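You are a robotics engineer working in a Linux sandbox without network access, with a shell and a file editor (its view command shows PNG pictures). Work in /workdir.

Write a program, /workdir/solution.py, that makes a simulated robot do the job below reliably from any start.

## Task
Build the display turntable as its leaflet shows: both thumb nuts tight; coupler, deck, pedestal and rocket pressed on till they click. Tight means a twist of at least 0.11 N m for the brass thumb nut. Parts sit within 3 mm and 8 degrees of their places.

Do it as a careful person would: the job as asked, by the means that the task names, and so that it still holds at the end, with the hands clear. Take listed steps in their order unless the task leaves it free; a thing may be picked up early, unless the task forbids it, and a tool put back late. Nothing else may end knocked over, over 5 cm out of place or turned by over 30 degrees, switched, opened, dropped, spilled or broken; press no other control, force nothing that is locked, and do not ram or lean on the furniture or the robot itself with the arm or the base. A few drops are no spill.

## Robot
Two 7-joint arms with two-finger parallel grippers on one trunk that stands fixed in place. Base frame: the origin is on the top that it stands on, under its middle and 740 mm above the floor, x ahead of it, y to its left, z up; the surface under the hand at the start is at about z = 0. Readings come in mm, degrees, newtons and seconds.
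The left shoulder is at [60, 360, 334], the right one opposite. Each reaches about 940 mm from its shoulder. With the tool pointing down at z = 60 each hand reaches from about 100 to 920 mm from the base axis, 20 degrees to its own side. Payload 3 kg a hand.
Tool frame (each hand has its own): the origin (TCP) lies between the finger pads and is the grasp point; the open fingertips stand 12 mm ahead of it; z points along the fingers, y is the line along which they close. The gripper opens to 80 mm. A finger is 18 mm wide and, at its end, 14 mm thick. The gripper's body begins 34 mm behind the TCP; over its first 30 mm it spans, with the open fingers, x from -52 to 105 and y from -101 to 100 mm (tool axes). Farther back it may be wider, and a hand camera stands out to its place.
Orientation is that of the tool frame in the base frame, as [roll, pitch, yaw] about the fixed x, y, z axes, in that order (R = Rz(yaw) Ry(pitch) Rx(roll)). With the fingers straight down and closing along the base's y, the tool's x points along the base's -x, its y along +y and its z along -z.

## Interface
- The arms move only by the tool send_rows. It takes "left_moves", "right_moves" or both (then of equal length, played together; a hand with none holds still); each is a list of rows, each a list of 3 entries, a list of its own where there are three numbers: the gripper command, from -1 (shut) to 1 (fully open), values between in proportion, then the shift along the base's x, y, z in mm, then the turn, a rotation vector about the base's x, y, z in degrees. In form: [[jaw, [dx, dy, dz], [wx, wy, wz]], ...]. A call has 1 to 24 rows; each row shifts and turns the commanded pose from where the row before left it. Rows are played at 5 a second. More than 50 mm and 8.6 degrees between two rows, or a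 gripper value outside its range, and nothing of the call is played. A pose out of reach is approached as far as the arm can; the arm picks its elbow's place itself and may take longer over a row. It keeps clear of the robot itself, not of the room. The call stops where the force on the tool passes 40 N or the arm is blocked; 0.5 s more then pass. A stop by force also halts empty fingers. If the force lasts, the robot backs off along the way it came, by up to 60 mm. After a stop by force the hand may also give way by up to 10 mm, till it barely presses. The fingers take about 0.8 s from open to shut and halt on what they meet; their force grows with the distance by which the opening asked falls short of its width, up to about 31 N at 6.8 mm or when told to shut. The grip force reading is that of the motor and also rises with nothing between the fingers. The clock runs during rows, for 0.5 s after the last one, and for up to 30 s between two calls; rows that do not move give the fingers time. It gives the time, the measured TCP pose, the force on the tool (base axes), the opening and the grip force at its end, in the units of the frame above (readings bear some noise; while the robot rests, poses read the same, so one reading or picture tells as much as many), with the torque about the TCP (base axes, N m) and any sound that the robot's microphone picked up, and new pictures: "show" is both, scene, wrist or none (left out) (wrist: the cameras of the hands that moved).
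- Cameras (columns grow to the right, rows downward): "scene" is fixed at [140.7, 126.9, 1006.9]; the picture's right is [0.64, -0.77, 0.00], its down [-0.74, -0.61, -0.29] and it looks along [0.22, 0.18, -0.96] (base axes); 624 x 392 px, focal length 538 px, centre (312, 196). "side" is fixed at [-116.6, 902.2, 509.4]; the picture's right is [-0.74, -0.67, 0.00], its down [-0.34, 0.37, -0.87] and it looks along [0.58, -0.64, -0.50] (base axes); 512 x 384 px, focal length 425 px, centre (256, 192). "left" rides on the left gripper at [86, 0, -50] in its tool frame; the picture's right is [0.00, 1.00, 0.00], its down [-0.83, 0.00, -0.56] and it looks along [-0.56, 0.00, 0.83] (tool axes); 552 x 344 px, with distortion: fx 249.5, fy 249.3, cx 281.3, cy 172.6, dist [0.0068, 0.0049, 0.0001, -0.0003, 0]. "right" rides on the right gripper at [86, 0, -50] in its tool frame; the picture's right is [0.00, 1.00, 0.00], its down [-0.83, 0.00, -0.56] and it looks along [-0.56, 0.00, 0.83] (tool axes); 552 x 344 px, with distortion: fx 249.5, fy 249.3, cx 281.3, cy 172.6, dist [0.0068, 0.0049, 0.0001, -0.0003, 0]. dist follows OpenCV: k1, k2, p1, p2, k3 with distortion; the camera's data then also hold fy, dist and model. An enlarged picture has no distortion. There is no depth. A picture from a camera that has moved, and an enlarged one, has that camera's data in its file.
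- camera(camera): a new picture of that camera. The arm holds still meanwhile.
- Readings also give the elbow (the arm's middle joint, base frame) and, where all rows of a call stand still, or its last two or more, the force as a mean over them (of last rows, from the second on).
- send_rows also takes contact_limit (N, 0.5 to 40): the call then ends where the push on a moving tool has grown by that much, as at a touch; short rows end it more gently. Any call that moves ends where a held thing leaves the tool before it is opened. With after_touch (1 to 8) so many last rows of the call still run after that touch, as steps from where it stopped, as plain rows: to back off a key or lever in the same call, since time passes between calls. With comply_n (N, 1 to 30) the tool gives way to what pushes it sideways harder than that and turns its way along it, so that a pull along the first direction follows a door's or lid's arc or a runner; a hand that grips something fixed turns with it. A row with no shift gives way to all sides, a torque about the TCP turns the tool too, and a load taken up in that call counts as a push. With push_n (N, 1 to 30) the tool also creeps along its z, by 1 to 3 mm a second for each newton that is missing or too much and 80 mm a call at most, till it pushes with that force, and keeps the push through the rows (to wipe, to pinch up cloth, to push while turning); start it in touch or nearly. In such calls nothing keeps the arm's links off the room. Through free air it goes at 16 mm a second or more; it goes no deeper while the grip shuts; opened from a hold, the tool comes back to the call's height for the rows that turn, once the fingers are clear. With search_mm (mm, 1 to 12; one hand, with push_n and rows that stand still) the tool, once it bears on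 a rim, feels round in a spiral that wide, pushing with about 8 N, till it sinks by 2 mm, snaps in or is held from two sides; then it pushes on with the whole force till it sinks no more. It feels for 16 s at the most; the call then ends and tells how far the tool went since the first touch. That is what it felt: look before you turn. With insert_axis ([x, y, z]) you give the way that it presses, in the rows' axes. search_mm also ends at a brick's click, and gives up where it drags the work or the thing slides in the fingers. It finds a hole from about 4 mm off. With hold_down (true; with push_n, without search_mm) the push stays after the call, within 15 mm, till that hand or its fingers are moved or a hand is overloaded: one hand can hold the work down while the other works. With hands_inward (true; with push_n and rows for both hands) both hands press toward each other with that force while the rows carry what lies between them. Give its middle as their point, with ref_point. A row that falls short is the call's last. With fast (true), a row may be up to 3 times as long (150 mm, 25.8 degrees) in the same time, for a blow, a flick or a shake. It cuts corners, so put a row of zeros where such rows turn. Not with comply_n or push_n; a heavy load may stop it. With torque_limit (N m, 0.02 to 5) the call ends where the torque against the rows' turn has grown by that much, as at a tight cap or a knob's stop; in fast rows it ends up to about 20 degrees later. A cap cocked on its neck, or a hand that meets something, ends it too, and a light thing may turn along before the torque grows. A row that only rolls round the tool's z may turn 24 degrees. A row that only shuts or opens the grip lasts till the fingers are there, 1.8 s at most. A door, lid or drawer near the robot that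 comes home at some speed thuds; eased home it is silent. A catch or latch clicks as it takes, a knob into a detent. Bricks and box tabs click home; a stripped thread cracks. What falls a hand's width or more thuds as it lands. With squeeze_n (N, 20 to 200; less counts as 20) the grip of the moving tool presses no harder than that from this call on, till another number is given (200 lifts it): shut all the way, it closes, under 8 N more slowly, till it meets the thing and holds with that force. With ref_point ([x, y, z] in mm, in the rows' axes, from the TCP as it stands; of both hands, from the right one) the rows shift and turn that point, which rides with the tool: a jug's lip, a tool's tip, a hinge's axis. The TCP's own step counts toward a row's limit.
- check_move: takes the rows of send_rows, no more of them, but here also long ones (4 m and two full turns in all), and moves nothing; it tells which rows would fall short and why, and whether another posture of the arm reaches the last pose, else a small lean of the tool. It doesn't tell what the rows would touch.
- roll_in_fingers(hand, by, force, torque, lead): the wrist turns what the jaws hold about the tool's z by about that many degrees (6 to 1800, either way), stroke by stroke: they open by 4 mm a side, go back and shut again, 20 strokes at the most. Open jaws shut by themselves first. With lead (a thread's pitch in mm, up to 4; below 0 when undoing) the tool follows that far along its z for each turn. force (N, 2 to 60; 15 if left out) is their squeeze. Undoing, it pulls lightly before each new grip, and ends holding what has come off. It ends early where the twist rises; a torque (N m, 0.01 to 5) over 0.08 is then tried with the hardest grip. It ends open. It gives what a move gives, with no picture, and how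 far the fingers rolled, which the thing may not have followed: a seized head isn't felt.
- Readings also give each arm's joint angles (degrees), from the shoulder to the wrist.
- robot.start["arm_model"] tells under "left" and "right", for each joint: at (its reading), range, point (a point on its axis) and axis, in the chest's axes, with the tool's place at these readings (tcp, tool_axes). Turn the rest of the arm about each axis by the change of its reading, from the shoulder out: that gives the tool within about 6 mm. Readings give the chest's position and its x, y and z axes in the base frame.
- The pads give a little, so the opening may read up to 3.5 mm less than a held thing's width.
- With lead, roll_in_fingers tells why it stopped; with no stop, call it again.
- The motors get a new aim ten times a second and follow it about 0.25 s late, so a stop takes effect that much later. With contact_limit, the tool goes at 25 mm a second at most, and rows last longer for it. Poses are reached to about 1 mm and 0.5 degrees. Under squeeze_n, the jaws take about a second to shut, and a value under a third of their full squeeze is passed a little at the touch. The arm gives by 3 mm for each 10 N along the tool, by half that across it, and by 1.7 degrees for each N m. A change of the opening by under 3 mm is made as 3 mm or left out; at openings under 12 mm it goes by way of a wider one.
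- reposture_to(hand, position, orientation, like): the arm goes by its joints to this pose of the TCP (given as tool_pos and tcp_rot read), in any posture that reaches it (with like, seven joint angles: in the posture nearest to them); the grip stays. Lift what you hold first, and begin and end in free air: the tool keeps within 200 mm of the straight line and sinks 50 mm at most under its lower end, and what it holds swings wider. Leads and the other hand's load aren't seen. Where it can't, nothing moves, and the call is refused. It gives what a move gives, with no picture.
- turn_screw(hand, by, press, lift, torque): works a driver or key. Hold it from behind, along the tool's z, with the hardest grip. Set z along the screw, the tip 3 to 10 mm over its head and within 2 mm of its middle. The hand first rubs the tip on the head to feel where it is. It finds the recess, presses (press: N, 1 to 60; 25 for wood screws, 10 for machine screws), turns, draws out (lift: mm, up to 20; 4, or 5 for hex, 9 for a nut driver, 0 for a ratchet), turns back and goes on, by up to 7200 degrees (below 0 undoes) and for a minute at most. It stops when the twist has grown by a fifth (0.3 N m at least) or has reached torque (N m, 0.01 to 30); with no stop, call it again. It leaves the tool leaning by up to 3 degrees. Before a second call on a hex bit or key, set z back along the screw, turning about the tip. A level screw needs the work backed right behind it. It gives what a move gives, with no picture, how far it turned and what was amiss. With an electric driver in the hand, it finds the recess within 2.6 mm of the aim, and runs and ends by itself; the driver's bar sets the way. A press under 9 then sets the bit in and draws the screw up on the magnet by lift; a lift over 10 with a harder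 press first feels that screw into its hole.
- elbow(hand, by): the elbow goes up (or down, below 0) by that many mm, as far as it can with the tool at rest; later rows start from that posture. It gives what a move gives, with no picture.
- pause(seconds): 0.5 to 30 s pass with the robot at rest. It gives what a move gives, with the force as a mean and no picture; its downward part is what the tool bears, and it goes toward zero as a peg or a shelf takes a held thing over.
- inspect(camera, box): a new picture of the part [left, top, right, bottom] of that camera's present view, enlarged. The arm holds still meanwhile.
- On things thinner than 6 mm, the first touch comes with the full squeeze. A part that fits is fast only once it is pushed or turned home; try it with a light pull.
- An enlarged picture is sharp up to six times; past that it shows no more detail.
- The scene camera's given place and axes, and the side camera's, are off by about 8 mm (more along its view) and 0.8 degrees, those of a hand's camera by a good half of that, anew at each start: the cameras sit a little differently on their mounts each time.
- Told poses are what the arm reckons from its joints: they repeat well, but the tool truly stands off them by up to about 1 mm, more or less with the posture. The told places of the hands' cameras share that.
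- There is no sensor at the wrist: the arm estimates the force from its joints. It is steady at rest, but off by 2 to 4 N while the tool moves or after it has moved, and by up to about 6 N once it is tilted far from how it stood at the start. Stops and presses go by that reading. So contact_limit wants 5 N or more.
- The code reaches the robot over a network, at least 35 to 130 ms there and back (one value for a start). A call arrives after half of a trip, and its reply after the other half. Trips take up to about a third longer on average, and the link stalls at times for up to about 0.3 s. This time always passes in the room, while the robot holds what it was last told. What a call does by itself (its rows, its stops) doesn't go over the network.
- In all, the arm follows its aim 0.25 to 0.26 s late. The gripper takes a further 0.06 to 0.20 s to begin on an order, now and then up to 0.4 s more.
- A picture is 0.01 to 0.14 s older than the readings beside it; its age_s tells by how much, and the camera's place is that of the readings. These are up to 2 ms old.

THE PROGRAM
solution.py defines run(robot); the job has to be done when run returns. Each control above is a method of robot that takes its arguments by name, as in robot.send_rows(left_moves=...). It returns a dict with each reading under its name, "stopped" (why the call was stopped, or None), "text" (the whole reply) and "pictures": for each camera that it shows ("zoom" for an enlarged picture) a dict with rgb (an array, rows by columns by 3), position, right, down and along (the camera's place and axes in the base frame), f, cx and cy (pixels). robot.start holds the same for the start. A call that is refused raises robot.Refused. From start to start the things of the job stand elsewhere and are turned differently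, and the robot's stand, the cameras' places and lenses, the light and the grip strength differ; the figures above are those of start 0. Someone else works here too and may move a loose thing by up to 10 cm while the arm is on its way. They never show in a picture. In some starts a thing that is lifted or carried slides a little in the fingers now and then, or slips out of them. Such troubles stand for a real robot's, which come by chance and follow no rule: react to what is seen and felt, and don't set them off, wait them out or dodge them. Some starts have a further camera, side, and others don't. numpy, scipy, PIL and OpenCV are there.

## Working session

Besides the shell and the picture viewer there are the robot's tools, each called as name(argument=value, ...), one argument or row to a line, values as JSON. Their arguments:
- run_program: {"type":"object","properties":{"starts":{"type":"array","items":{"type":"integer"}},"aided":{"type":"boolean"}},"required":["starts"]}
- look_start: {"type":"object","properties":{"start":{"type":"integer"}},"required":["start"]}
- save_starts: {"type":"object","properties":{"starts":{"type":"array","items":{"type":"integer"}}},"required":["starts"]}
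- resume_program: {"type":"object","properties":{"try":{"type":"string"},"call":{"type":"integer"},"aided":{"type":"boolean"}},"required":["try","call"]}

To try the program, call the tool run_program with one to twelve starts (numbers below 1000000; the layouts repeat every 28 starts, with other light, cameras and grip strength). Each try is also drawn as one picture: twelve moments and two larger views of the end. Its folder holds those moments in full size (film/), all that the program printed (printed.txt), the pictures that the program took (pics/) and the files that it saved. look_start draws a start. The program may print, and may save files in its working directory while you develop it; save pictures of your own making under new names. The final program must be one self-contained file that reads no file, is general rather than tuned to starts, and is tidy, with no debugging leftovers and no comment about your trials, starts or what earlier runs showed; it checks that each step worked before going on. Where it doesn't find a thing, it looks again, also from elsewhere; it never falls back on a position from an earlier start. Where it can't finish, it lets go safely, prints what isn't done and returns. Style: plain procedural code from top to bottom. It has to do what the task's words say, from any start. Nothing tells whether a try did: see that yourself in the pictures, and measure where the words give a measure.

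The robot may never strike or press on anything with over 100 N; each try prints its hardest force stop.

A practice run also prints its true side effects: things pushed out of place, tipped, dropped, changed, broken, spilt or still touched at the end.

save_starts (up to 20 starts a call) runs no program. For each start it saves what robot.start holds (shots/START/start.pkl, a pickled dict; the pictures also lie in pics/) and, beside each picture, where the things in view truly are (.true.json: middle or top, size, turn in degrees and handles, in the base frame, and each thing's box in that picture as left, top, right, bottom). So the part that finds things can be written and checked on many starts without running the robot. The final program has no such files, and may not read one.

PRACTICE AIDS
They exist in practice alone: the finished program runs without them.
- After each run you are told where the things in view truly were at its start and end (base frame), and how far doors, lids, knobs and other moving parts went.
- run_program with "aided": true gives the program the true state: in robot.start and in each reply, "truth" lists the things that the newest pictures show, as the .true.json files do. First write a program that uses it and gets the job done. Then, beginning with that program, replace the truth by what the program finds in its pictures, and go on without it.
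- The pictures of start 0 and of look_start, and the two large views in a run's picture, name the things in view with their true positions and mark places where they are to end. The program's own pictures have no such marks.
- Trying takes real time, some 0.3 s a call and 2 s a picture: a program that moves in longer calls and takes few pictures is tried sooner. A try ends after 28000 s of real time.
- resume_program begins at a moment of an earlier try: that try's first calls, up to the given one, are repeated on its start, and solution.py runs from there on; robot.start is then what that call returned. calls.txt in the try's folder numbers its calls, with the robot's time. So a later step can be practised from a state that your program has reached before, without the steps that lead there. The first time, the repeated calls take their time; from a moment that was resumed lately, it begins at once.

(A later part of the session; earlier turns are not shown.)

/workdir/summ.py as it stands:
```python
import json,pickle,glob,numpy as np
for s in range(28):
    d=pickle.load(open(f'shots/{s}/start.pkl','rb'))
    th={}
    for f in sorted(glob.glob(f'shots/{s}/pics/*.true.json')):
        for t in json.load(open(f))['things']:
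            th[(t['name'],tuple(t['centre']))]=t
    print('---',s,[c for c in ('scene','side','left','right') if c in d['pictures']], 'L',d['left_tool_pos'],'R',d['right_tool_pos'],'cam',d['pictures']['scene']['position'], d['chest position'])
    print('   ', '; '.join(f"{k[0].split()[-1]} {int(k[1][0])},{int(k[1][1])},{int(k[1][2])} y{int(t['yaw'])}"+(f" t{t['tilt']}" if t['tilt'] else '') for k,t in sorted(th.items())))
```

View /workdir/v/scenes0.png

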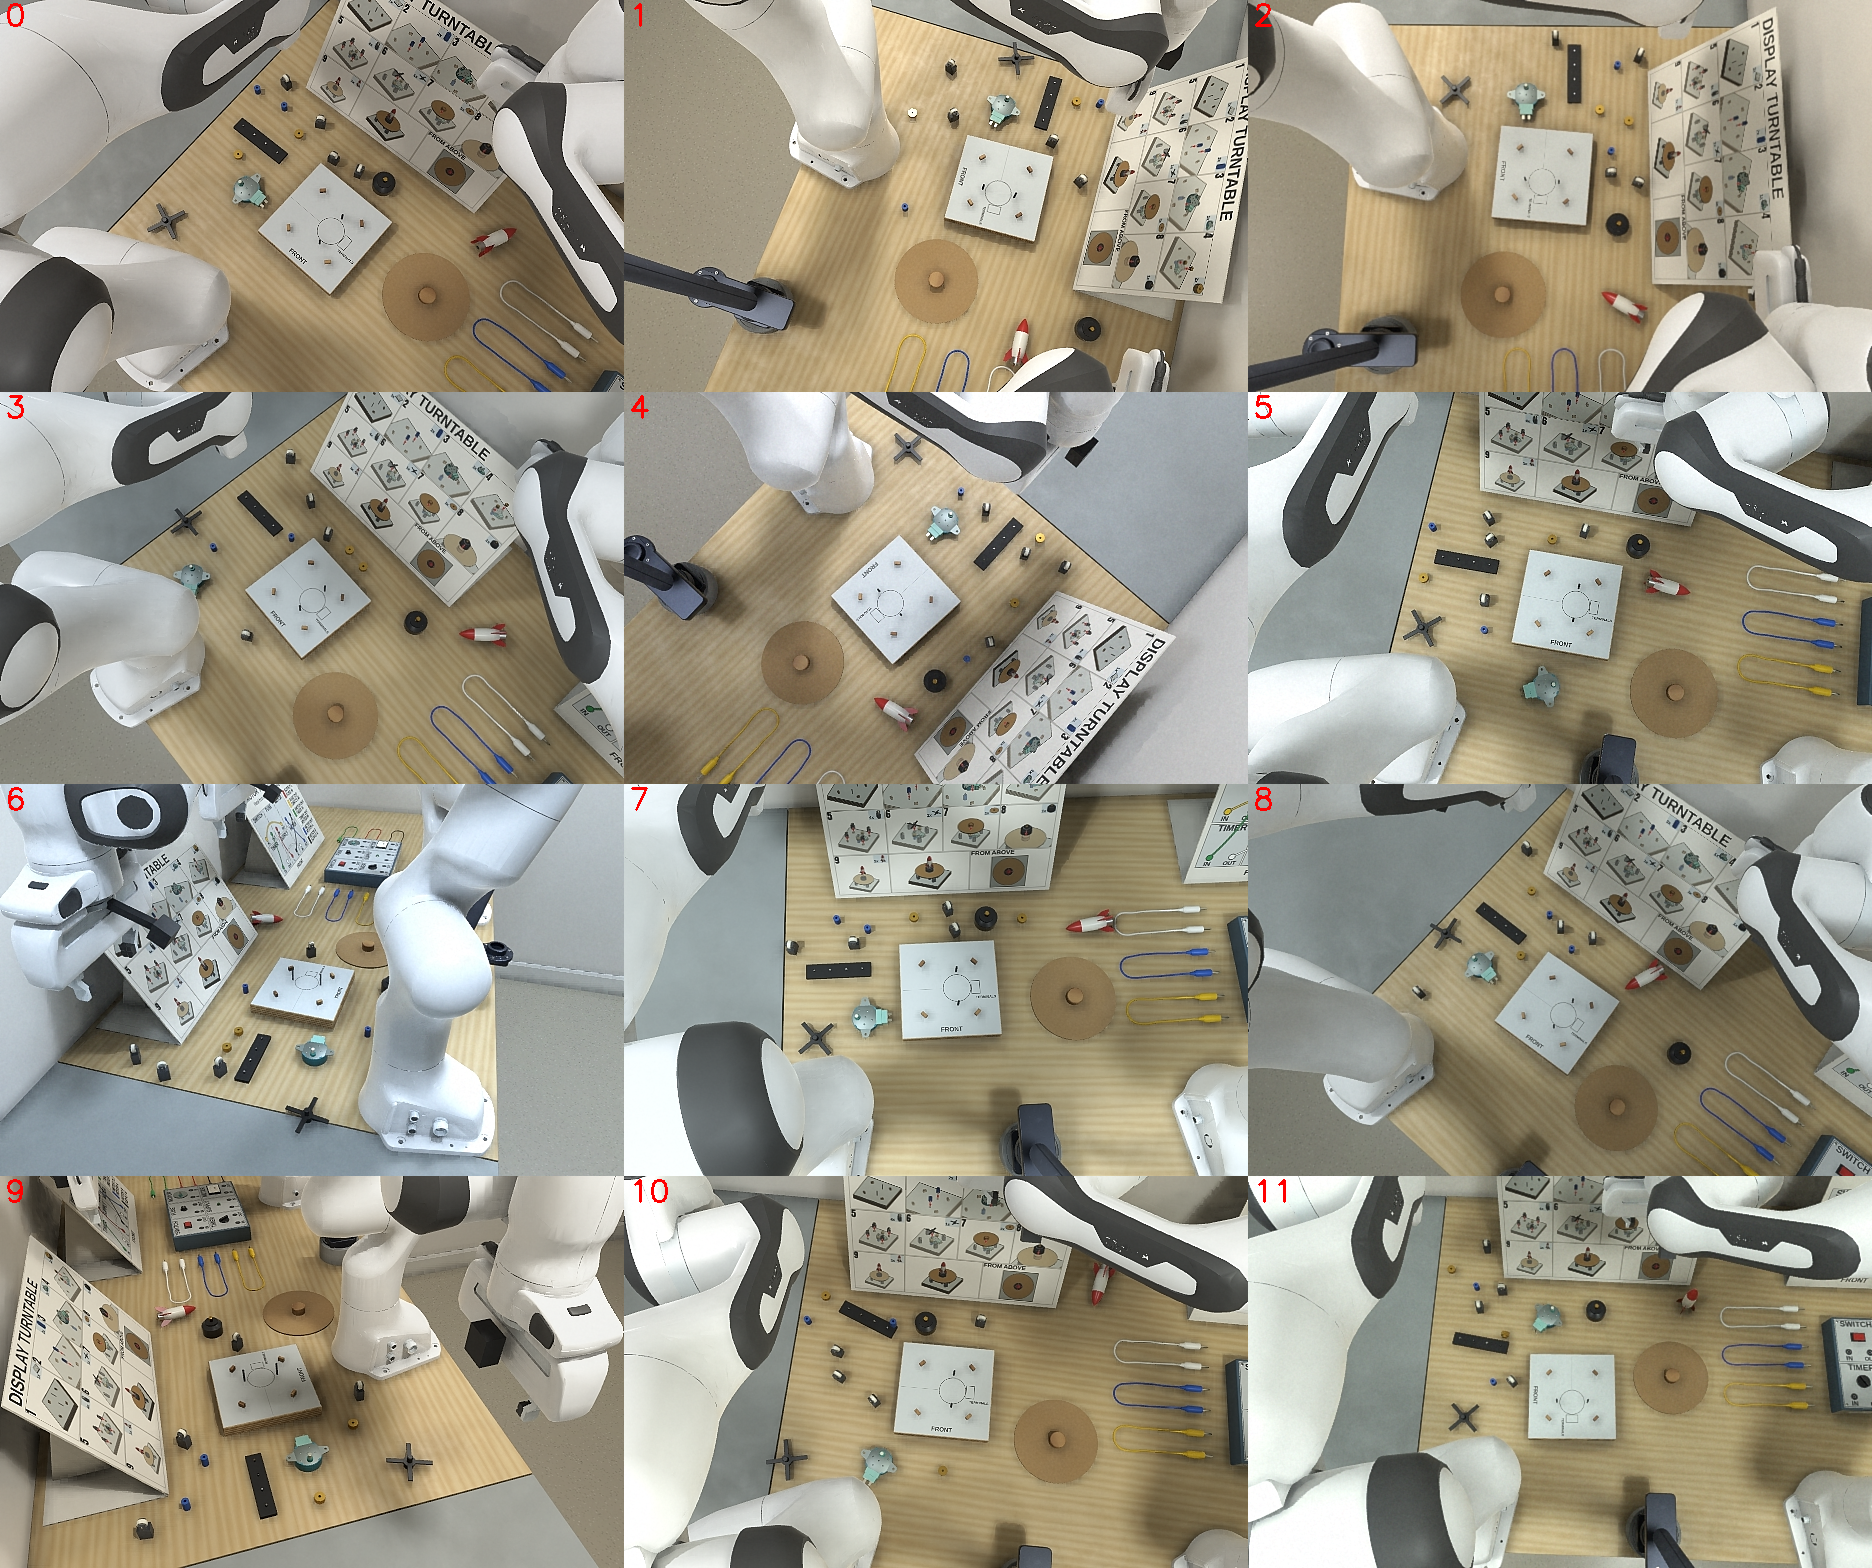

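```bash
cd /workdir; sed -i "s/int(t\['yaw'\])/int(t.get('yaw',999))/; s/if t\['tilt'\] else/if t.get('tilt') else/" summ.py; python3 summ.py
```

```text
--- 0 ['scene', 'side', 'left', 'right'] L [437.1, 509.9, 321.3] R [556.9, 84.1, 325.1] cam [ 140.7  126.9 1006.9] [-0.1, 0.1, 334.1]
    nut 338,487,7 y136; nut 448,423,7 y-144; coupler 150,502,13 y68; rocket 523,-1,13 y60 t95; spacer 469,551,10 y31; spacer 475,484,10 y-8; rack 390,475,7 y-90; post 450,336,21 y97; post 462,281,21 y-166; post 493,404,21 y-63; post 517,515,21 y80; deck 353,38,10 y-80; pedestal 473,229,21 y-166; plinth 332,261,28 y-92; motor 295,414,18 y-90; leaflet 634,270,133 y-90
--- 1 ['scene', 'side', 'left', 'right'] L [456.6, 492.4, 335.0] R [577.3, 11.2, 266.0] cam [ 323.3   35.7 1033.7] [-0.1, 0.1, 334.1]
    nut 129,459,7 y-44; nut 444,594,7 y-151; coupler 297,649,13 y22; rocket 469,92,15 y92 t102; spacer 182,264,10 y-3; spacer 492,605,10 y16; post 172,583,21 y-20; post 211,479,21 y44; post 420,490,21 y-11; post 496,426,21 y149; deck 286,149,10 y-82; pedestal 581,152,21 y-65; plinth 346,360,28 y-87; motor 301,520,18 y-101; plug 482,-118,6 y0 t90; lead 461,-22,3 y999
--- 2 ['scene', 'side', 'left', 'right'] L [452.1, 522.5, 337.0] R [557.1, 53.5, 344.3] cam [ 305.7  131.3 1004.9] [-0.2, -0.0, 334.1]
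    nut 390,449,7 y155; nut 447,426,7 y21; coupler 104,487,13 y44; rocket 429,73,13 y-124 t95; spacer 411,365,10 y105; spacer 425,541,10 y5; rack 340,525,7 y-90; post 301,595,21 y-88; post 410,321,21 y1; post 463,302,21 y-25; post 469,560,21 y65; deck 206,89,10 y-93; pedestal 422,221,21 y-93; plinth 279,314,28 y-95; motor 245,464,18 y-90; leaflet 584,320,133 y-90
--- 3 ['scene', 'side', 'left', 'right'] L [349.2, 527.8, 282.9] R [614.2, 13.6, 328.8] cam [ 1.1200e+02 -2.0000e-01  1.0473e+03] [0.0, -0.1, 333.9]
    nut 468,237,7 y47; nut 472,283,7 y111; coupler 259,559,13 y87; rocket 541,-22,15 y139 t102; spacer 265,475,10 y-80; spacer 401,384,10 y135; rack 390,475,7 y-90; post 197,283,21 y-55; post 461,337,21 y26; post 486,420,21 y65; post 525,529,21 y131; deck 225,57,10 y-80; pedestal 462,82,21 y107; plinth 339,262,28 y-92; motor 185,444,18 y-135; leaflet 634,270,133 y-90
--- 4 ['scene', 'side', 'left', 'right'] L [367.3, 562.6, 293.4] R [637.2, 19.5, 351.9] cam [ 450.1  222.8 1039.8] [0.0, 0.0, 334.0]
    nut 444,538,7 y-148; nut 490,406,7 y-48; coupler 122,503,13 y86; rocket 452,96,15 y-167 t102; spacer 263,504,10 y160; spacer 493,262,10 y-115; rack 390,475,7 y-90; post 326,509,21 y-53; post 442,493,21 y-65; post 504,316,21 y143; post 518,524,21 y-74; deck 260,44,10 y104; pedestal 475,190,21 y-64; plinth 314,257,28 y-96; motor 281,426,18 y-93; leaflet 634,270,133 y-90
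--- 5 ['scene', 'side', 'left', 'right'] L [417.4, 445.4, 355.2] R [485.1, 2.1, 290.5] cam [  90.6  120.9 1003.7] [0.1, -0.0, 334.0]
    nut 293,397,7 y43; nut 412,172,7 y41; coupler 200,377,13 y-140; rocket 357,-62,15 y-93 t102; spacer 216,264,10 y44; spacer 395,403,10 y50; rack 340,325,7 y-90; post 271,274,21 y3; post 387,286,21 y141; post 430,299,21 y45; post 438,113,21 y-11; deck 165,-98,10 y-70; pedestal 427,7,21 y90; plinth 290,120,28 y-90; motor 130,144,18 y114; leaflet 584,120,133 y-90
--- 6 ['scene', 'side', 'left', 'right'] L [438.4, 508.6, 320.4] R [485.1, 1.4, 327.1] cam [ 50.9 923.7 677.8] [0.1, -0.1, 333.9]
    nut 392,270,7 y13; nut 397,318,7 y133; coupler 205,431,13 y-98; rocket 484,-155,15 y-149 t102; spacer 145,206,10 y-98; spacer 430,140,10 y41; rack 340,325,7 y-90; post 329,-35,21 y41; post 384,376,21 y-111; post 478,412,21 y-146; post 550,388,21 y-60; deck 201,-98,10 y-10; pedestal 122,49,21 y-26; plinth 300,118,28 y-92; motor 231,279,18 y-88; leaflet 584,120,133 y-90
--- 7 ['scene', 'side', 'left', 'right'] L [478.6, 470.7, 302.2] R [616.2, -14.5, 293.0] cam [ 50.6 176.7 964.7] [-0.1, -0.2, 334.1]
    nut 427,-30,7 y-96; nut 439,179,7 y12; coupler 212,365,13 y-50; rocket 407,-156,15 y95 t102; spacer 418,269,10 y96; spacer 440,327,10 y126; rack 340,325,7 y-90; post 386,410,21 y-13; post 389,294,21 y-90; post 407,102,21 y-153; post 451,113,21 y23; deck 267,-112,10 y-101; pedestal 429,41,21 y-141; plinth 290,120,28 y-90; motor 245,264,18 y-90; leaflet 584,120,133 y-90
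--- 8 ['scene', 'side', 'left', 'right'] L [490.8, 457.6, 274.3] R [630.7, -41.9, 246.4] cam [152.2  26.2 958.8] [-0.0, 0.1, 334.0]
    nut 360,294,7 y-68; nut 487,371,7 y-151; coupler 297,447,13 y-81; rocket 480,65,15 y156 t102; spacer 437,220,10 y47; spacer 468,305,10 y-141; rack 390,375,7 y-90; post 169,402,21 y82; post 460,269,21 y-141; post 483,201,21 y43; post 556,443,21 y-93; deck 243,-46,10 y-10; pedestal 401,-80,21 y-78; plinth 314,158,28 y-87; motor 289,333,18 y-98; leaflet 634,170,133 y-90
--- 9 ['scene', 'side', 'left', 'right'] L [68.2, 779.8, 319.1] R [527.5, 100.7, 267.5] cam [ 393.6 1122.9  748.9] [-0.0, 0.0, 334.0]
    nut 154,550,7 y176; nut 255,679,7 y-40; coupler 92,657,13 y159; rocket 422,139,13 y109 t95; spacer 420,556,10 y71; spacer 461,632,10 y-26; post 119,483,21 y-92; post 314,280,21 y46; post 449,506,21 y138; post 525,662,21 y172; deck 161,201,10 y-106; pedestal 356,212,21 y81; plinth 290,420,28 y-90; motor 252,587,18 y-89; plug 432,-68,6 y0 t90; lead 411,28,3 y999
--- 10 ['scene', 'side', 'left', 'right'] L [424.6, 500.6, 284.0] R [554.3, 81.1, 352.6] cam [  95.6  178.2 1035.3] [-0.1, 0.0, 333.9]
    nut 190,161,7 y-111; nut 518,429,7 y119; coupler 183,453,13 y-167; rocket 592,-126,15 y169 t102; spacer 462,457,10 y-115; spacer 470,285,18 y-57; rack 477,338,7 y-113; post 309,304,21 y-133; post 351,378,21 y-117; post 401,388,21 y-105; post 490,111,21 y81; deck 267,-50,10 y19; pedestal 477,221,21 y1; plinth 340,170,28 y-90; motor 185,286,18 y157; leaflet 634,170,133 y-90
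--- 11 ['scene', 'side', 'left', 'right'] L [451.9, 496.8, 336.1] R [529.1, 28.3, 259.9] cam [ 61.1 183.4 981.1] [0.1, -0.1, 334.0]
    nut 398,314,9 y81 t90; nut 550,446,7 y136; coupler 212,387,13 y-136; rocket 483,-83,44 y-30; spacer 290,332,10 y-142; spacer 509,385,10 y73; post 292,292,21 y45; post 458,374,21 y-173; post 501,326,21 y-85; post 607,368,21 y-178; deck 317,-47,10 y-84; pedestal 459,117,21 y58; plinth 264,164,28 y-178; motor 434,228,18 y142; leaflet 630,115,133 y-91; lead 461,-222,3 y999
--- 12 ['scene', 'side', 'left', 'right'] L [68.4, 779.5, 272.5] R [505.4, 92.8, 324.4] cam [ 484.1  586.3 1071.3] [-0.1, -0.2, 334.0]
    nut 461,384,7 y1; nut 481,466,7 y-27; coupler 306,745,13 y61; rocket 532,186,15 y-151 t102; spacer 409,315,10 y-86; spacer 525,708,10 y163; post 97,703,21 y-18; post 172,554,21 y-17; post 201,687,21 y137; post 490,558,21 y16; deck 226,254,10 y-19; pedestal 478,297,21 y-83; plinth 333,473,28 y-85; motor 325,623,18 y0; plug 482,-18,6 y0 t90; lead 461,78,3 y999
--- 13 ['scene', 'side', 'left', 'right'] L [391.7, 474.4, 296.5] R [483.8, 35.4, 263.9] cam [-191.4 -265.3  825.3] [0.0, -0.1, 333.9]
    nut 503,237,7 y-53; nut 503,300,7 y-172; coupler 189,464,13 y-153; rocket 470,-105,15 y39 t102; spacer 267,413,10 y-109; spacer 431,293,10 y-140; rack 390,375,7 y-90; post 208,234,21 y71; post 233,299,21 y-21; post 472,366,21 y95; post 477,125,21 y-60; deck 289,-38,10 y-97; pedestal 483,33,21 y-88; plinth 340,170,28 y-90; motor 313,324,18 y-84; leaflet 634,170,133 y-90
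--- 14 ['scene', 'side', 'left', 'right'] L [456.9, 470.8, 317.0] R [556.7, -0.3, 304.4] cam [ 30.3 664.1 862.6] [0.0, -0.1, 333.9]
    nut 330,316,9 y90 t90; nut 455,200,7 y62; coupler 242,372,13 y-1; rocket 429,-129,15 y114 t102; spacer 415,74,10 y-175; spacer 456,299,10 y152; rack 355,334,7 y-89; post 131,216,21 y61; post 323,244,21 y-25; post 396,299,21 y-171; post 426,137,21 y-16; deck 257,-76,10 y-175; pedestal 407,-30,21 y-70; plinth 292,118,28 y-88; motor 240,276,18 y-96; leaflet 582,120,133 y-90
--- 15 ['scene', 'side', 'left', 'right'] L [538.0, 407.8, 268.4] R [558.3, -33.0, 304.0] cam [ 153.7   76.1 1040. ] [-0.1, -0.0, 334.0]
    nut 159,265,7 y116; nut 404,304,7 y-115; coupler 193,364,13 y-9; rocket 415,-141,15 y55 t102; spacer 358,23,10 y-157; spacer 444,146,10 y-66; rack 340,325,7 y-90; post 374,128,21 y-74; post 398,229,21 y-55; post 439,42,21 y8; post 458,372,21 y40; deck 248,-108,10 y-76; pedestal 539,-141,21 y-77; plinth 232,112,28 y5; motor 259,265,18 y-93; leaflet 578,126,133 y-90
--- 16 ['scene', 'side', 'left', 'right'] L [447.2, 500.6, 310.6] R [530.5, 65.9, 272.7] cam [  24.7   84.5 1015.3] [-0.1, -0.1, 333.9]
    nut 476,342,7 y-31; nut 484,410,7 y145; coupler 174,472,13 y-71; rocket 538,-132,15 y77 t102; spacer 321,296,10 y36; spacer 545,436,10 y-68; rack 390,375,7 y-90; post 434,314,21 y67; post 434,389,21 y-86; post 471,131,21 y53; post 480,446,21 y-174; deck 284,-60,10 y-99; pedestal 482,204,21 y-53; plinth 340,170,28 y-90; motor 233,350,18 y116; leaflet 631,176,133 y-91
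--- 17 ['scene', 'side', 'left', 'right'] L [327.5, 442.3, 336.6] R [558.7, 25.6, 341.4] cam [ 571.2  491.  1453.6] [-0.0, 0.0, 334.0]
    nut 135,688,7 y-48; nut 464,428,7 y-38; coupler 246,744,13 y-170; rocket 493,195,15 y-99 t102; spacer 501,456,10 y-138; spacer 572,732,10 y-17; post 400,577,21 y59; post 458,725,21 y6; post 464,555,21 y-8; post 489,498,21 y-154; deck 302,257,10 y-96; pedestal 437,288,21 y-77; plinth 312,452,28 y-89; motor 286,633,18 y-106; plug 482,-18,6 y0 t90; lead 461,78,3 y999
--- 18 ['scene', 'side', 'left', 'right'] L [356.0, 552.1, 273.7] R [602.6, 30.2, 320.6] cam [ 12.7 -63.2 980. ] [-0.1, -0.0, 334.0]
    nut 158,128,7 y132; nut 414,90,7 y-18; coupler 216,395,13 y-137; rocket 424,-115,15 y107 t102; spacer 453,103,10 y111; spacer 508,382,10 y21; rack 340,325,7 y-90; post 157,196,21 y-61; post 297,380,21 y-65; post 390,254,21 y-45; post 450,191,21 y-77; deck 187,-104,10 y-81; pedestal 147,49,21 y11; plinth 290,120,28 y-90; motor 198,273,18 y86; leaflet 584,120,133 y-90
--- 19 ['scene', 'side', 'left', 'right'] L [365.4, 433.7, 317.8] R [484.2, 33.7, 289.3] cam [ 553.4  490.8 1021.7] [0.2, 0.0, 333.8]
    lead 373,-22,3 y999; nut 192,298,7 y1; nut 455,263,7 y1; coupler 154,631,13 y65; rocket 537,68,15 y64 t102; spacer 429,623,10 y-153; spacer 475,322,10 y98; post 249,570,21 y35; post 433,566,21 y31; post 484,479,21 y-143; post 489,378,21 y-19; deck 272,175,10 y-86; pedestal 431,188,21 y62; plinth 340,370,28 y-90; motor 184,484,18 y-102; lead 461,-22,3 y999
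--- 20 ['scene', 'side', 'left', 'right'] L [328.7, 488.7, 291.0] R [535.5, 105.5, 253.3] cam [ 35.1 221.4 946.5] [0.2, 0.1, 333.9]
    nut 383,295,9 y-175 t90; nut 451,315,7 y4; coupler 193,361,13 y119; rocket 406,-69,15 y81 t102; spacer 465,397,10 y-137; spacer 489,348,10 y45; rack 390,375,7 y-90; post 437,357,21 y-120; post 483,441,21 y41; post 491,118,21 y119; post 561,428,21 y-45; deck 196,-49,10 y0; pedestal 461,225,21 y-172; plinth 320,164,28 y-94; motor 297,346,18 y-90; leaflet 634,170,133 y-90
--- 21 ['scene', 'side', 'left', 'right'] L [426.7, 542.2, 302.1] R [555.7, 63.0, 347.7] cam [156.8 231.  980.2] [0.0, -0.0, 333.7]
    nut 233,336,7 y-17; nut 469,192,7 y-34; coupler 180,424,13 y-113; rocket 426,-22,15 y-52 t102; spacer 313,379,10 y169; spacer 389,46,10 y-134; rack 390,375,7 y-90; post 375,290,21 y164; post 444,441,21 y-137; post 471,308,21 y106; post 481,352,21 y70; deck 238,-31,10 y95; pedestal 478,70,21 y-64; plinth 340,170,28 y-90; motor 309,319,18 y-89; leaflet 634,170,133 y-90
--- 22 ['scene', 'side', 'left', 'right'] L [406.2, 505.8, 283.6] R [694.4, -360.3, 283.1] cam [  85.6  106.  1124.2] [0.2, 0.1, 333.9]
    nut 477,328,7 y-48; nut 491,140,7 y-98; coupler 479,463,13 y-93; rocket 429,-14,15 y99 t102; spacer 342,332,10 y-166; spacer 501,212,10 y-48; rack 390,375,7 y-90; post 160,313,21 y178; post 454,369,21 y165; post 457,235,21 y3; post 497,248,21 y141; deck 155,-8,10 y86; pedestal 285,-101,21 y23; plinth 339,192,28 y-88; motor 304,415,18 y15; chart 634,-520,133 y-90
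--- 23 ['scene', 'side', 'left', 'right'] L [441.7, 536.7, 324.4] R [611.0, 40.9, 352.5] cam [ 52.8 -35.3 986.7] [0.1, -0.1, 334.0]
    nut 182,236,7 y-150; nut 486,376,7 y98; coupler 309,428,13 y161; rocket 477,106,15 y47 t102; spacer 438,313,10 y0; spacer 478,343,10 y4; rack 390,375,7 y-90; post 214,388,21 y-110; post 466,-54,21 y112; post 472,262,21 y-44; post 498,201,21 y86; deck 283,-62,10 y-101; pedestal 456,-127,21 y-91; plinth 340,170,28 y-90; motor 282,317,18 y-97; leaflet 634,170,133 y-90
--- 24 ['scene', 'side', 'left', 'right'] L [438.5, 494.3, 335.4] R [668.7, 2.5, 297.8] cam [125.4 809.7 794.5] [-0.1, 0.0, 333.9]
    nut 161,229,7 y61; nut 460,317,7 y101; coupler 285,464,13 y54; rocket 522,-142,15 y100 t102; spacer 495,144,10 y132; spacer 513,375,10 y-24; rack 390,375,7 y-90; post 418,51,21 y23; post 468,253,21 y103; post 487,188,21 y37; post 510,241,21 y-100; deck 245,-43,10 y88; pedestal 379,-51,21 y-24; plinth 340,170,28 y-90; motor 251,347,18 y-112; leaflet 634,170,133 y-90
--- 25 ['scene', 'side', 'left', 'right'] L [347.8, 535.2, 309.7] R [575.9, 58.8, 288.5] cam [ 434.3  615.3 1062.5] [-0.0, 0.1, 333.9]
    nut 438,623,7 y126; nut 485,356,7 y-53; coupler 156,715,13 y92; rocket 457,207,44 y-77; spacer 207,603,10 y58; spacer 491,647,10 y144; post 125,620,21 y33; post 467,463,21 y15; post 477,733,21 y37; post 487,580,21 y163; deck 307,240,10 y-93; pedestal 547,162,21 y-66; plinth 344,468,28 y-91; motor 319,616,18 y-92; plug 482,-18,6 y0 t90; lead 461,78,3 y999
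--- 26 ['scene', 'side', 'left', 'right'] L [455.2, 432.9, 336.5] R [485.3, -0.8, 257.9] cam [ 141.4  127.5 1019.8] [0.1, 0.3, 334.0]
    nut 364,1,7 y-84; nut 426,332,7 y-22; coupler 229,405,13 y-153; rocket 419,-149,15 y-7 t102; spacer 385,270,10 y-149; spacer 426,386,10 y93; rack 340,325,7 y-90; post 378,379,21 y-93; post 411,74,21 y-83; post 422,168,21 y-78; post 445,37,21 y-68; deck 211,-76,10 y93; pedestal 391,-66,21 y81; plinth 290,120,28 y-90; motor 204,287,18 y-74; leaflet 584,120,133 y-90
--- 27 ['scene', 'side', 'left', 'right'] L [369.5, 560.8, 258.9] R [485.1, 12.4, 335.5] cam [  31.7   -9.5 1009.3] [-0.1, -0.2, 333.9]
    nut 273,331,7 y-161; nut 436,214,7 y-41; coupler 223,417,13 y62; rocket 434,148,15 y21 t102; spacer 292,239,10 y47; spacer 418,20,10 y82; rack 340,325,7 y-90; post 289,285,21 y73; post 386,254,21 y131; post 411,86,21 y170; post 420,354,21 y-14; deck 273,-104,10 y-72; pedestal 440,-39,21 y48; plinth 290,120,28 y-90; motor 193,274,18 y-102; leaflet 584,120,133 y-90
```

View /workdir/v/scenes12.png

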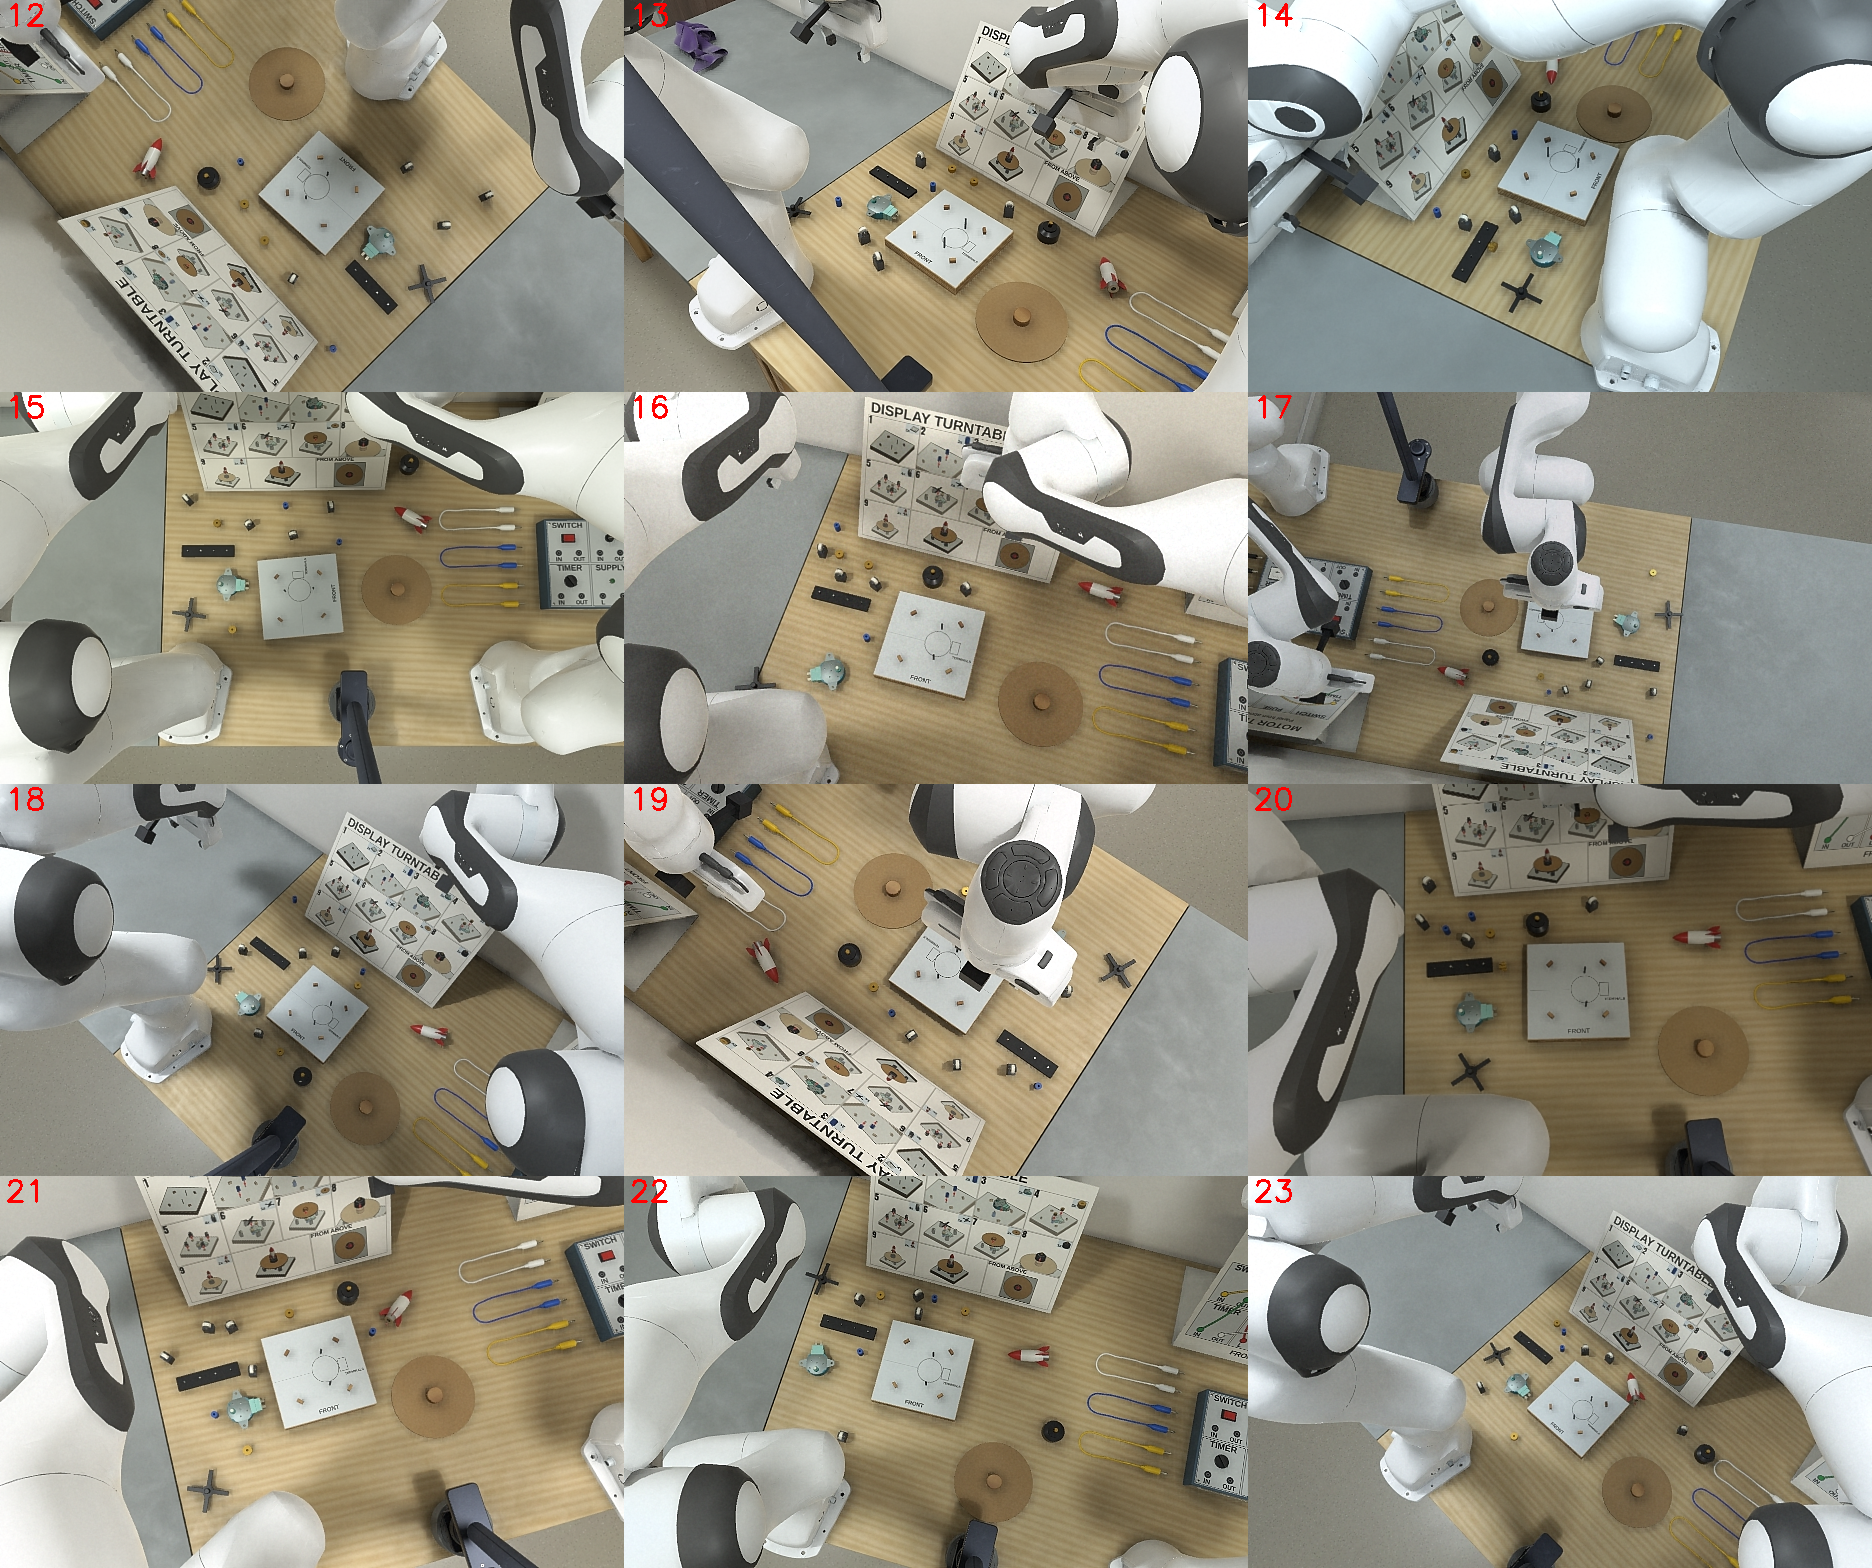

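look_start(
  start=5,
)

```text
time: 0.0
left_tool_pos: [417.4, 445.4, 355.2]
left_tcp_rot: [-180.0, 0.0, 180.0]
left_ft_force: [0.0, 0.0, 0.0]
left_moment: [0.0, 0.0, 0.0]
left_opening: 79.9
left_grip_force: 0.0
left_joint angles: [-14.5, -33.4, 1.0, 147.4, 0.6, 65.9, -13.9]
left_elbow: [-40.9, 332.1, 643.0]
right_tool_pos: [485.1, 2.1, 290.5]
right_tcp_rot: [-180.0, 0.0, -180.0]
right_ft_force: [0.0, 0.0, 0.0]
right_moment: [0.0, 0.0, 0.0]
right_opening: 79.9
right_grip_force: 0.1
right_joint angles: [36.2, 4.2, 4.3, 119.6, -0.4, 56.2, 40.7]
right_elbow: [141.0, -293.0, 642.9]
chest position: [0.1, -0.0, 334.0]
chest axes: [[1.0, 0.0, 0.0], [0.0, 1.0, 0.0], [0.0, 0.0, 1.0]]
pictures: runs/003_start5/pics/000_scene.png, runs/003_start5/pics/000_right.png, runs/003_start5/pics/000_left.png, runs/003_start5/pics/000_side.png
```

```bash
cd /workdir; cat > explib.py <<'E'
import numpy as np, cv2, pickle
from scipy.spatial.transform import Rotation as Rot
S={}
def note(r):
    for k,v in r.items():
        if k!='pictures': S[k]=v
    return r
def pose(h):
    return np.array(S[h+'_tool_pos'],float), Rot.from_euler('xyz',S[h+'_tcp_rot'],degrees=True).as_matrix()
def down(yaw,pitch=0):
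    # tool x toward -x at yaw 0; pitch>0 leans the fingers toward the camera side
    return Rot.from_euler('z',yaw,degrees=True).as_matrix()@np.diag([-1.,1,-1])@Rot.from_euler('y',pitch,degrees=True).as_matrix()
JAW={'left':1,'right':1}
def move(robot,h,p,R=None,jaw=None,step=45,**kw):
    p0,R0=pose(h)
    if R is None: R=R0
    if jaw is not None: JAW[h]=jaw
    d=np.array(p,float)-p0; w=Rot.from_matrix(R@R0.T).as_rotvec(degrees=True)
    n=int(max(1,np.ceil(np.linalg.norm(d)/step),np.ceil(np.linalg.norm(w)/8.4)))
    rows=[[JAW[h],(d/n).tolist(),(w/n).tolist()]]*n
    for i in range(0,n,24):
        r=note(robot.send_rows(**{h+'_moves':rows[i:i+24]},**kw))
        if r['stopped']: print('STOP',r['stopped']); break
    return r
def save(name,pic):
    cv2.imwrite(name+'.png',pic['rgb'][:,:,::-1]); pickle.dump(pic,open(name+'.pkl','wb'))
def proj(pic,P):
    d=np.asarray(P,float)-pic['position']; z=d@pic['along']
    return np.stack([pic['cx']+pic['f']*(d@pic['right'])/z,pic['cy']+pic['f']*(d@pic['down'])/z],-1)
E
cat explib.py > solution.py; cat >> solution.py <<'E'
def run(robot):
    note(robot.start)
    r=move(robot,'right',[450,-300,350])
    print(r['text'])
    r=move(robot,'left',[400,270,300],down(0,-25))
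    print(r['text'])
    p=robot.camera(camera='left')['pictures']['left']; save('leaf',p)
    for i,x in enumerate(range(60,480,92)):
        for j,y in enumerate(range(20,300,58)):
            pass
    cs=np.array([proj(p,q) for q in ([540,60,0],[540,480,0],[700,60,265],[700,480,265])])
    print(cs)
    r=robot.inspect(camera='left',box=[100,50,450,300]); print(r['text']); z=r['pictures']['zoom']; print({k:(v if k!='rgb' else v.shape) for k,v in z.items()}); save('leafz',z)
    r=robot.inspect(camera='left',box=[200,100,300,200]); print(r['text']); z=r['pictures']['zoom']; print({k:(v if k!='rgb' else v.shape) for k,v in z.items()}); save('leafz2',z)
    r=robot.inspect(camera='left',box=[0,0,552,344]); print(r['text']); z=r['pictures']['zoom']; print({k:(v if k!='rgb' else v.shape) for k,v in z.items()}); save('leafz3',z)
    r=robot.inspect(camera='scene',box=[200,100,400,300]); print(r['text']); z=r['pictures']['zoom']; print({k:(v if k!='rgb' else v.shape) for k,v in z.items()}); save('sz',z)
    print(r.keys())
E
```

```text
(no output)
```

run_program(
  starts=[0],
  aided=true,
)

```text
start 0: the program ran to its end; ended at 5 s after 7 calls; force stops 0; side effects: none; picture: runs/004_start0/film.png
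truly, at the start (base frame, mm): square turntable plinth middle [332.0, 261.0, 28.0], turned -92.0 degrees; teal gear motor middle [295.0, 414.0, 18.0], turned -90.0 degrees; nylon spacer middle [469.0, 551.0, 10.0], turned 31.0 degrees; nylon spacer middle [475.0, 484.0, 10.0], turned -8.0 degrees; roller post middle [450.0, 336.0, 21.0], turned 97.0 degrees; roller post middle [493.0, 404.0, 21.0], turned -63.0 degrees; roller post middle [517.0, 515.0, 21.0], turned 80.0 degrees; roller post middle [462.0, 281.0, 21.0], turned -166.0 degrees; brass thumb nut middle [448.0, 423.0, 7.0], turned -144.0 degrees; brass thumb nut middle [338.0, 487.0, 7.0], turned 136.0 degrees; cross coupler middle [150.0, 502.0, 13.0], turned 68.0 degrees; round card deck middle [353.0, 38.0, 10.0], turned -80.0 degrees; round pedestal middle [473.0, 229.0, 21.0], turned -166.0 degrees; model rocket middle [523.0, -1.0, 13.0], turned 60.0 degrees; turntable leaflet middle [634.0, 270.0, 133.0], turned -90.0 degrees; pin rack middle [390.0, 475.0, 7.0], turned -90.0 degrees
truly, at the end (base frame, mm): square turntable plinth middle [332.0, 261.0, 28.0], turned -92.0 degrees; teal gear motor middle [295.0, 414.0, 18.0], turned -90.0 degrees; nylon spacer middle [469.0, 551.0, 10.0], turned 31.0 degrees; nylon spacer middle [475.0, 484.0, 10.0], turned -8.0 degrees; roller post middle [450.0, 336.0, 21.0], turned 97.0 degrees; roller post middle [493.0, 404.0, 21.0], turned -63.0 degrees; roller post middle [517.0, 515.0, 21.0], turned 80.0 degrees; roller post middle [462.0, 281.0, 21.0], turned -166.0 degrees; brass thumb nut middle [448.0, 423.0, 7.0], turned -144.0 degrees; brass thumb nut middle [338.0, 487.0, 7.0], turned 136.0 degrees; cross coupler middle [150.0, 502.0,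 13.0], turned 68.0 degrees; round card deck middle [353.0, 38.0, 10.0], turned -80.0 degrees; round pedestal middle [473.0, 229.0, 21.0], turned -166.0 degrees; model rocket middle [523.0, -1.0, 13.0], turned 60.0 degrees; turntable leaflet middle [634.0, 270.0, 133.0], turned -90.0 degrees; wiring chart middle [634.0, -420.0, 133.0], turned -90.0 degrees
 [0.04, -0.01, -0.18]
right_opening: 80.0
right_grip_force: 0.2
right_joint angles: [22.0, -28.4, -12.0, 143.7, -6.3, 64.3, 14.1]
right_elbow: [-7.1, -405.9, 650.0]
right joints allow a turn about the tool's z of: [160.0, -270.0]
chest position: [-0.1, 0.1, 334.1]
chest axes: [[1.0, 0.0, 0.0], [0.0, 1.0, 0.0], [0.0, 0.0, 1.0]]
time: 4.9
left_tool_pos: [399.1, 269.9, 300.6]
left_tcp_rot: [179.6, 25.0, 179.9]
left_ft_force: [0.4, 1.2, -1.3]
left_moment: [0.01, 0.13, 0.11]
left_opening: 80.0
left_grip_force: 0.1
left_joint angles: [-2.1, -49.5, 24.8, 171.8, 20.1, 32.0, 3.6]
left_elbow: [-130.0, 318.0, 596.0]
right_tool_pos: [450.3, -299.6, 350.2]
right_tcp_rot: [180.0, 0.0, -180.0]
right_ft_force: [0.4, 0.0, -1.2]
right_moment: [0.05, -0.02, -0.2]
right_opening: 80.0
right_grip_force: 0.0
right_joint angles: [22.0, -28.4, -12.0, 143.7, -6.3, 64.3, 14.1]
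right_elbow: [-7.1, -405.9, 650.0]
left joints allow a turn about the tool's z of: [270.0, -150.0]
chest position: [-0.1, 0.1, 334.1]
chest axes: [[1.0, 0.0, 0.0], [0.0, 1.0, 0.0], [0.0, 0.0, 1.0]]
[[135.27317114  74.48242956]
 [423.11798559  74.4698609 ]
 [136.48270838 286.90910369]
 [423.02587392 285.31677554]]
1.39 times; it has an f, cx and cy of its own
{'position': array([300.8, 269.4, 309.7]), 'right': array([-0.0052,  1.    ,  0.0031]), 'down': array([ 5.126e-01, -1.000e-04,  8.586e-01]), 'along': array([ 0.8586,  0.0061, -0.5125]), 'f': 346.4, 'cx': 284.4, 'cy': 169.9, 'age_s': 0.122, 'rgb': (347, 552, 3)}
3.46 times; it has an f, cx and cy of its own
{'position': array([300.9, 269.4, 309.8]), 'right': array([-0.0048,  1.    ,  0.0025]), 'down': array([5.128e-01, 3.000e-04, 8.585e-01]), 'along': array([ 0.8585,  0.0055, -0.5127]), 'f': 864.3, 'cx': 384.2, 'cy': 251.6, 'age_s': 0.105, 'rgb': (347, 552, 3)}
1.01 times; it has an f, cx and cy of its own
{'position': array([300.9, 269.4, 309.7]), 'right': array([-0.0045,  1.    ,  0.0016]), 'down': array([5.132e-01, 8.000e-04, 8.582e-01]), 'along': array([ 0.8582,  0.0047, -0.5132]), 'f': 252.3, 'cx': 279.4, 'cy': 173.8, 'age_s': 0.098, 'rgb': (347, 552, 3)}
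1.96 times; it has an f, cx and cy of its own
{'position': array([ 140.7,  126.9, 1006.9]), 'right': array([ 0.6369, -0.7709,  0.    ]), 'down': array([-0.7377, -0.6095, -0.2904]), 'along': array([ 0.2238,  0.1849, -0.9569]), 'f': 1055.5, 'cx': 335.5, 'cy': 188.2, 'age_s': 0.099, 'rgb': (392, 624, 3)}
dict_keys(['stopped', 'text', '1.96 times; it has an f, cx and cy of its own', 'truth', 'pictures'])
```

```bash
cd /workdir; ls -R runs/004_start0 | head -60; cat runs/004_start0/calls.txt; python3 -c "
import cv2
im=cv2.imread('runs/004_start0/leafz.png'); cv2.imwrite('v/a.png',cv2.resize(im[::-1,::-1],None,fx=2,fy=2,interpolation=cv2.INTER_CUBIC))"
```

```text
runs/004_start0:
calls.txt
film
film.png
leaf.pkl
leaf.png
leafz.pkl
leafz.png
leafz2.pkl
leafz2.png
leafz3.pkl
leafz3.png
pics
printed.txt
solution.py
sz.pkl
sz.png

runs/004_start0/film:
00_0s.png
01_0s.png
02_0s.png
03_5s.png
04_5s.png
05_5s.png
06_5s.png
07_5s.png
08_5s.png
09_5s.png
10_5s.png
11_5s.png

runs/004_start0/pics:
000_left.json
000_left.png
000_right.json
000_right.png
000_scene.json
000_scene.png
000_side.json
000_side.png
003_left.json
003_left.png
004_zoom.json
004_zoom.png
005_zoom.json
005_zoom.png
007_zoom.json
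007_zoom.png
008_zoom.json
008_zoom.png
1 3.1 s send_rows
2 4.9 s send_rows
3 4.9 s camera
4 5.0 s inspect
5 5.0 s inspect
6 5.1 s inspect
7 5.1 s inspect
```

View /workdir/v/a.png

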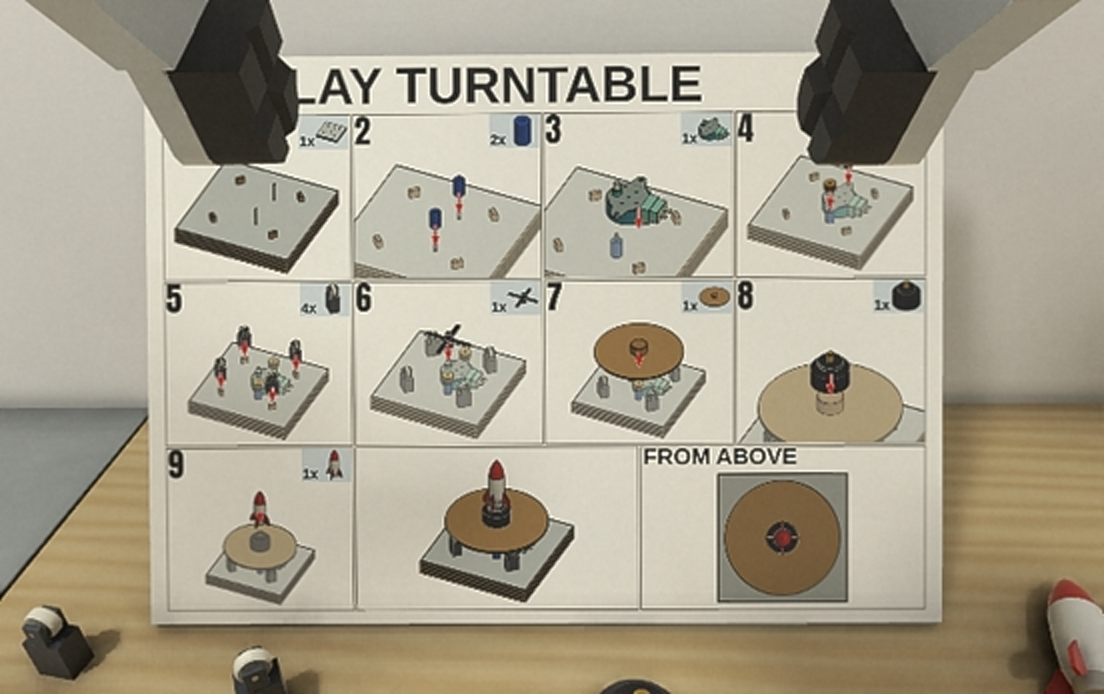

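```bash
cd /workdir; cat >> explib.py <<'E'
def zoom_at(robot,cam,pic,P,size):
    u=proj(pic,P); z=(np.asarray(P)-pic['position'])@pic['along']
    hh=size/2*pic['f']/z; hw=hh*1.6
    H,W=pic['rgb'].shape[:2]
    box=[int(max(0,u[0]-hw)),int(max(0,u[1]-hh)),int(min(W,u[0]+hw)),int(min(H,u[1]+hh))]
    return robot.inspect(camera=cam,box=box)['pictures']['zoom']
CAMP=np.array([86.,0,-50]); CAMA=np.array([-0.56,0,0.83]); CAMA/=np.linalg.norm(CAMA)
def lookpose(P,dist,yaw,pitch=0):
    R=down(yaw,pitch)
    return np.asarray(P,float)-R@(CAMP+dist*CAMA),R
E
cat explib.py > solution.py; cat >> solution.py <<'E'
def run(robot):
    note(robot.start)
    print(robot.start['truth'][:2] if isinstance(robot.start['truth'],list) else robot.start['truth'])
    r=move(robot,'right',[450,-300,350])
    r=move(robot,'left',[430,270,330],down(0,-15))
    p=robot.camera(camera='left')['pictures']['left']; save('leaf',p)
    k=0
    for t in (0.76,0.47,0.17):
        for y in (420,320,220,120):
            P=[540+t*130,y,t*265]
            save('panel%02d'%k,zoom_at(robot,'left',p,P,110)); k+=1
    r=move(robot,'left',[400,270,300],down(0,0))
    for i,(yaw,pitch) in enumerate([(0,0),(0,30),(-90,0),(90,0),(-90,-25)]):
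        q,R=lookpose([332,261,35],230,yaw,pitch)
        r=move(robot,'left',q,R); print(q,S['left_tool_pos'],S['left_tcp_rot'],S['left_joint angles'])
        p=robot.camera(camera='left')['pictures']['left']; save('pl%d'%i,p)
        save('plz%d'%i,zoom_at(robot,'left',p,[332,261,35],130))
E
```

```text
(no output)
```

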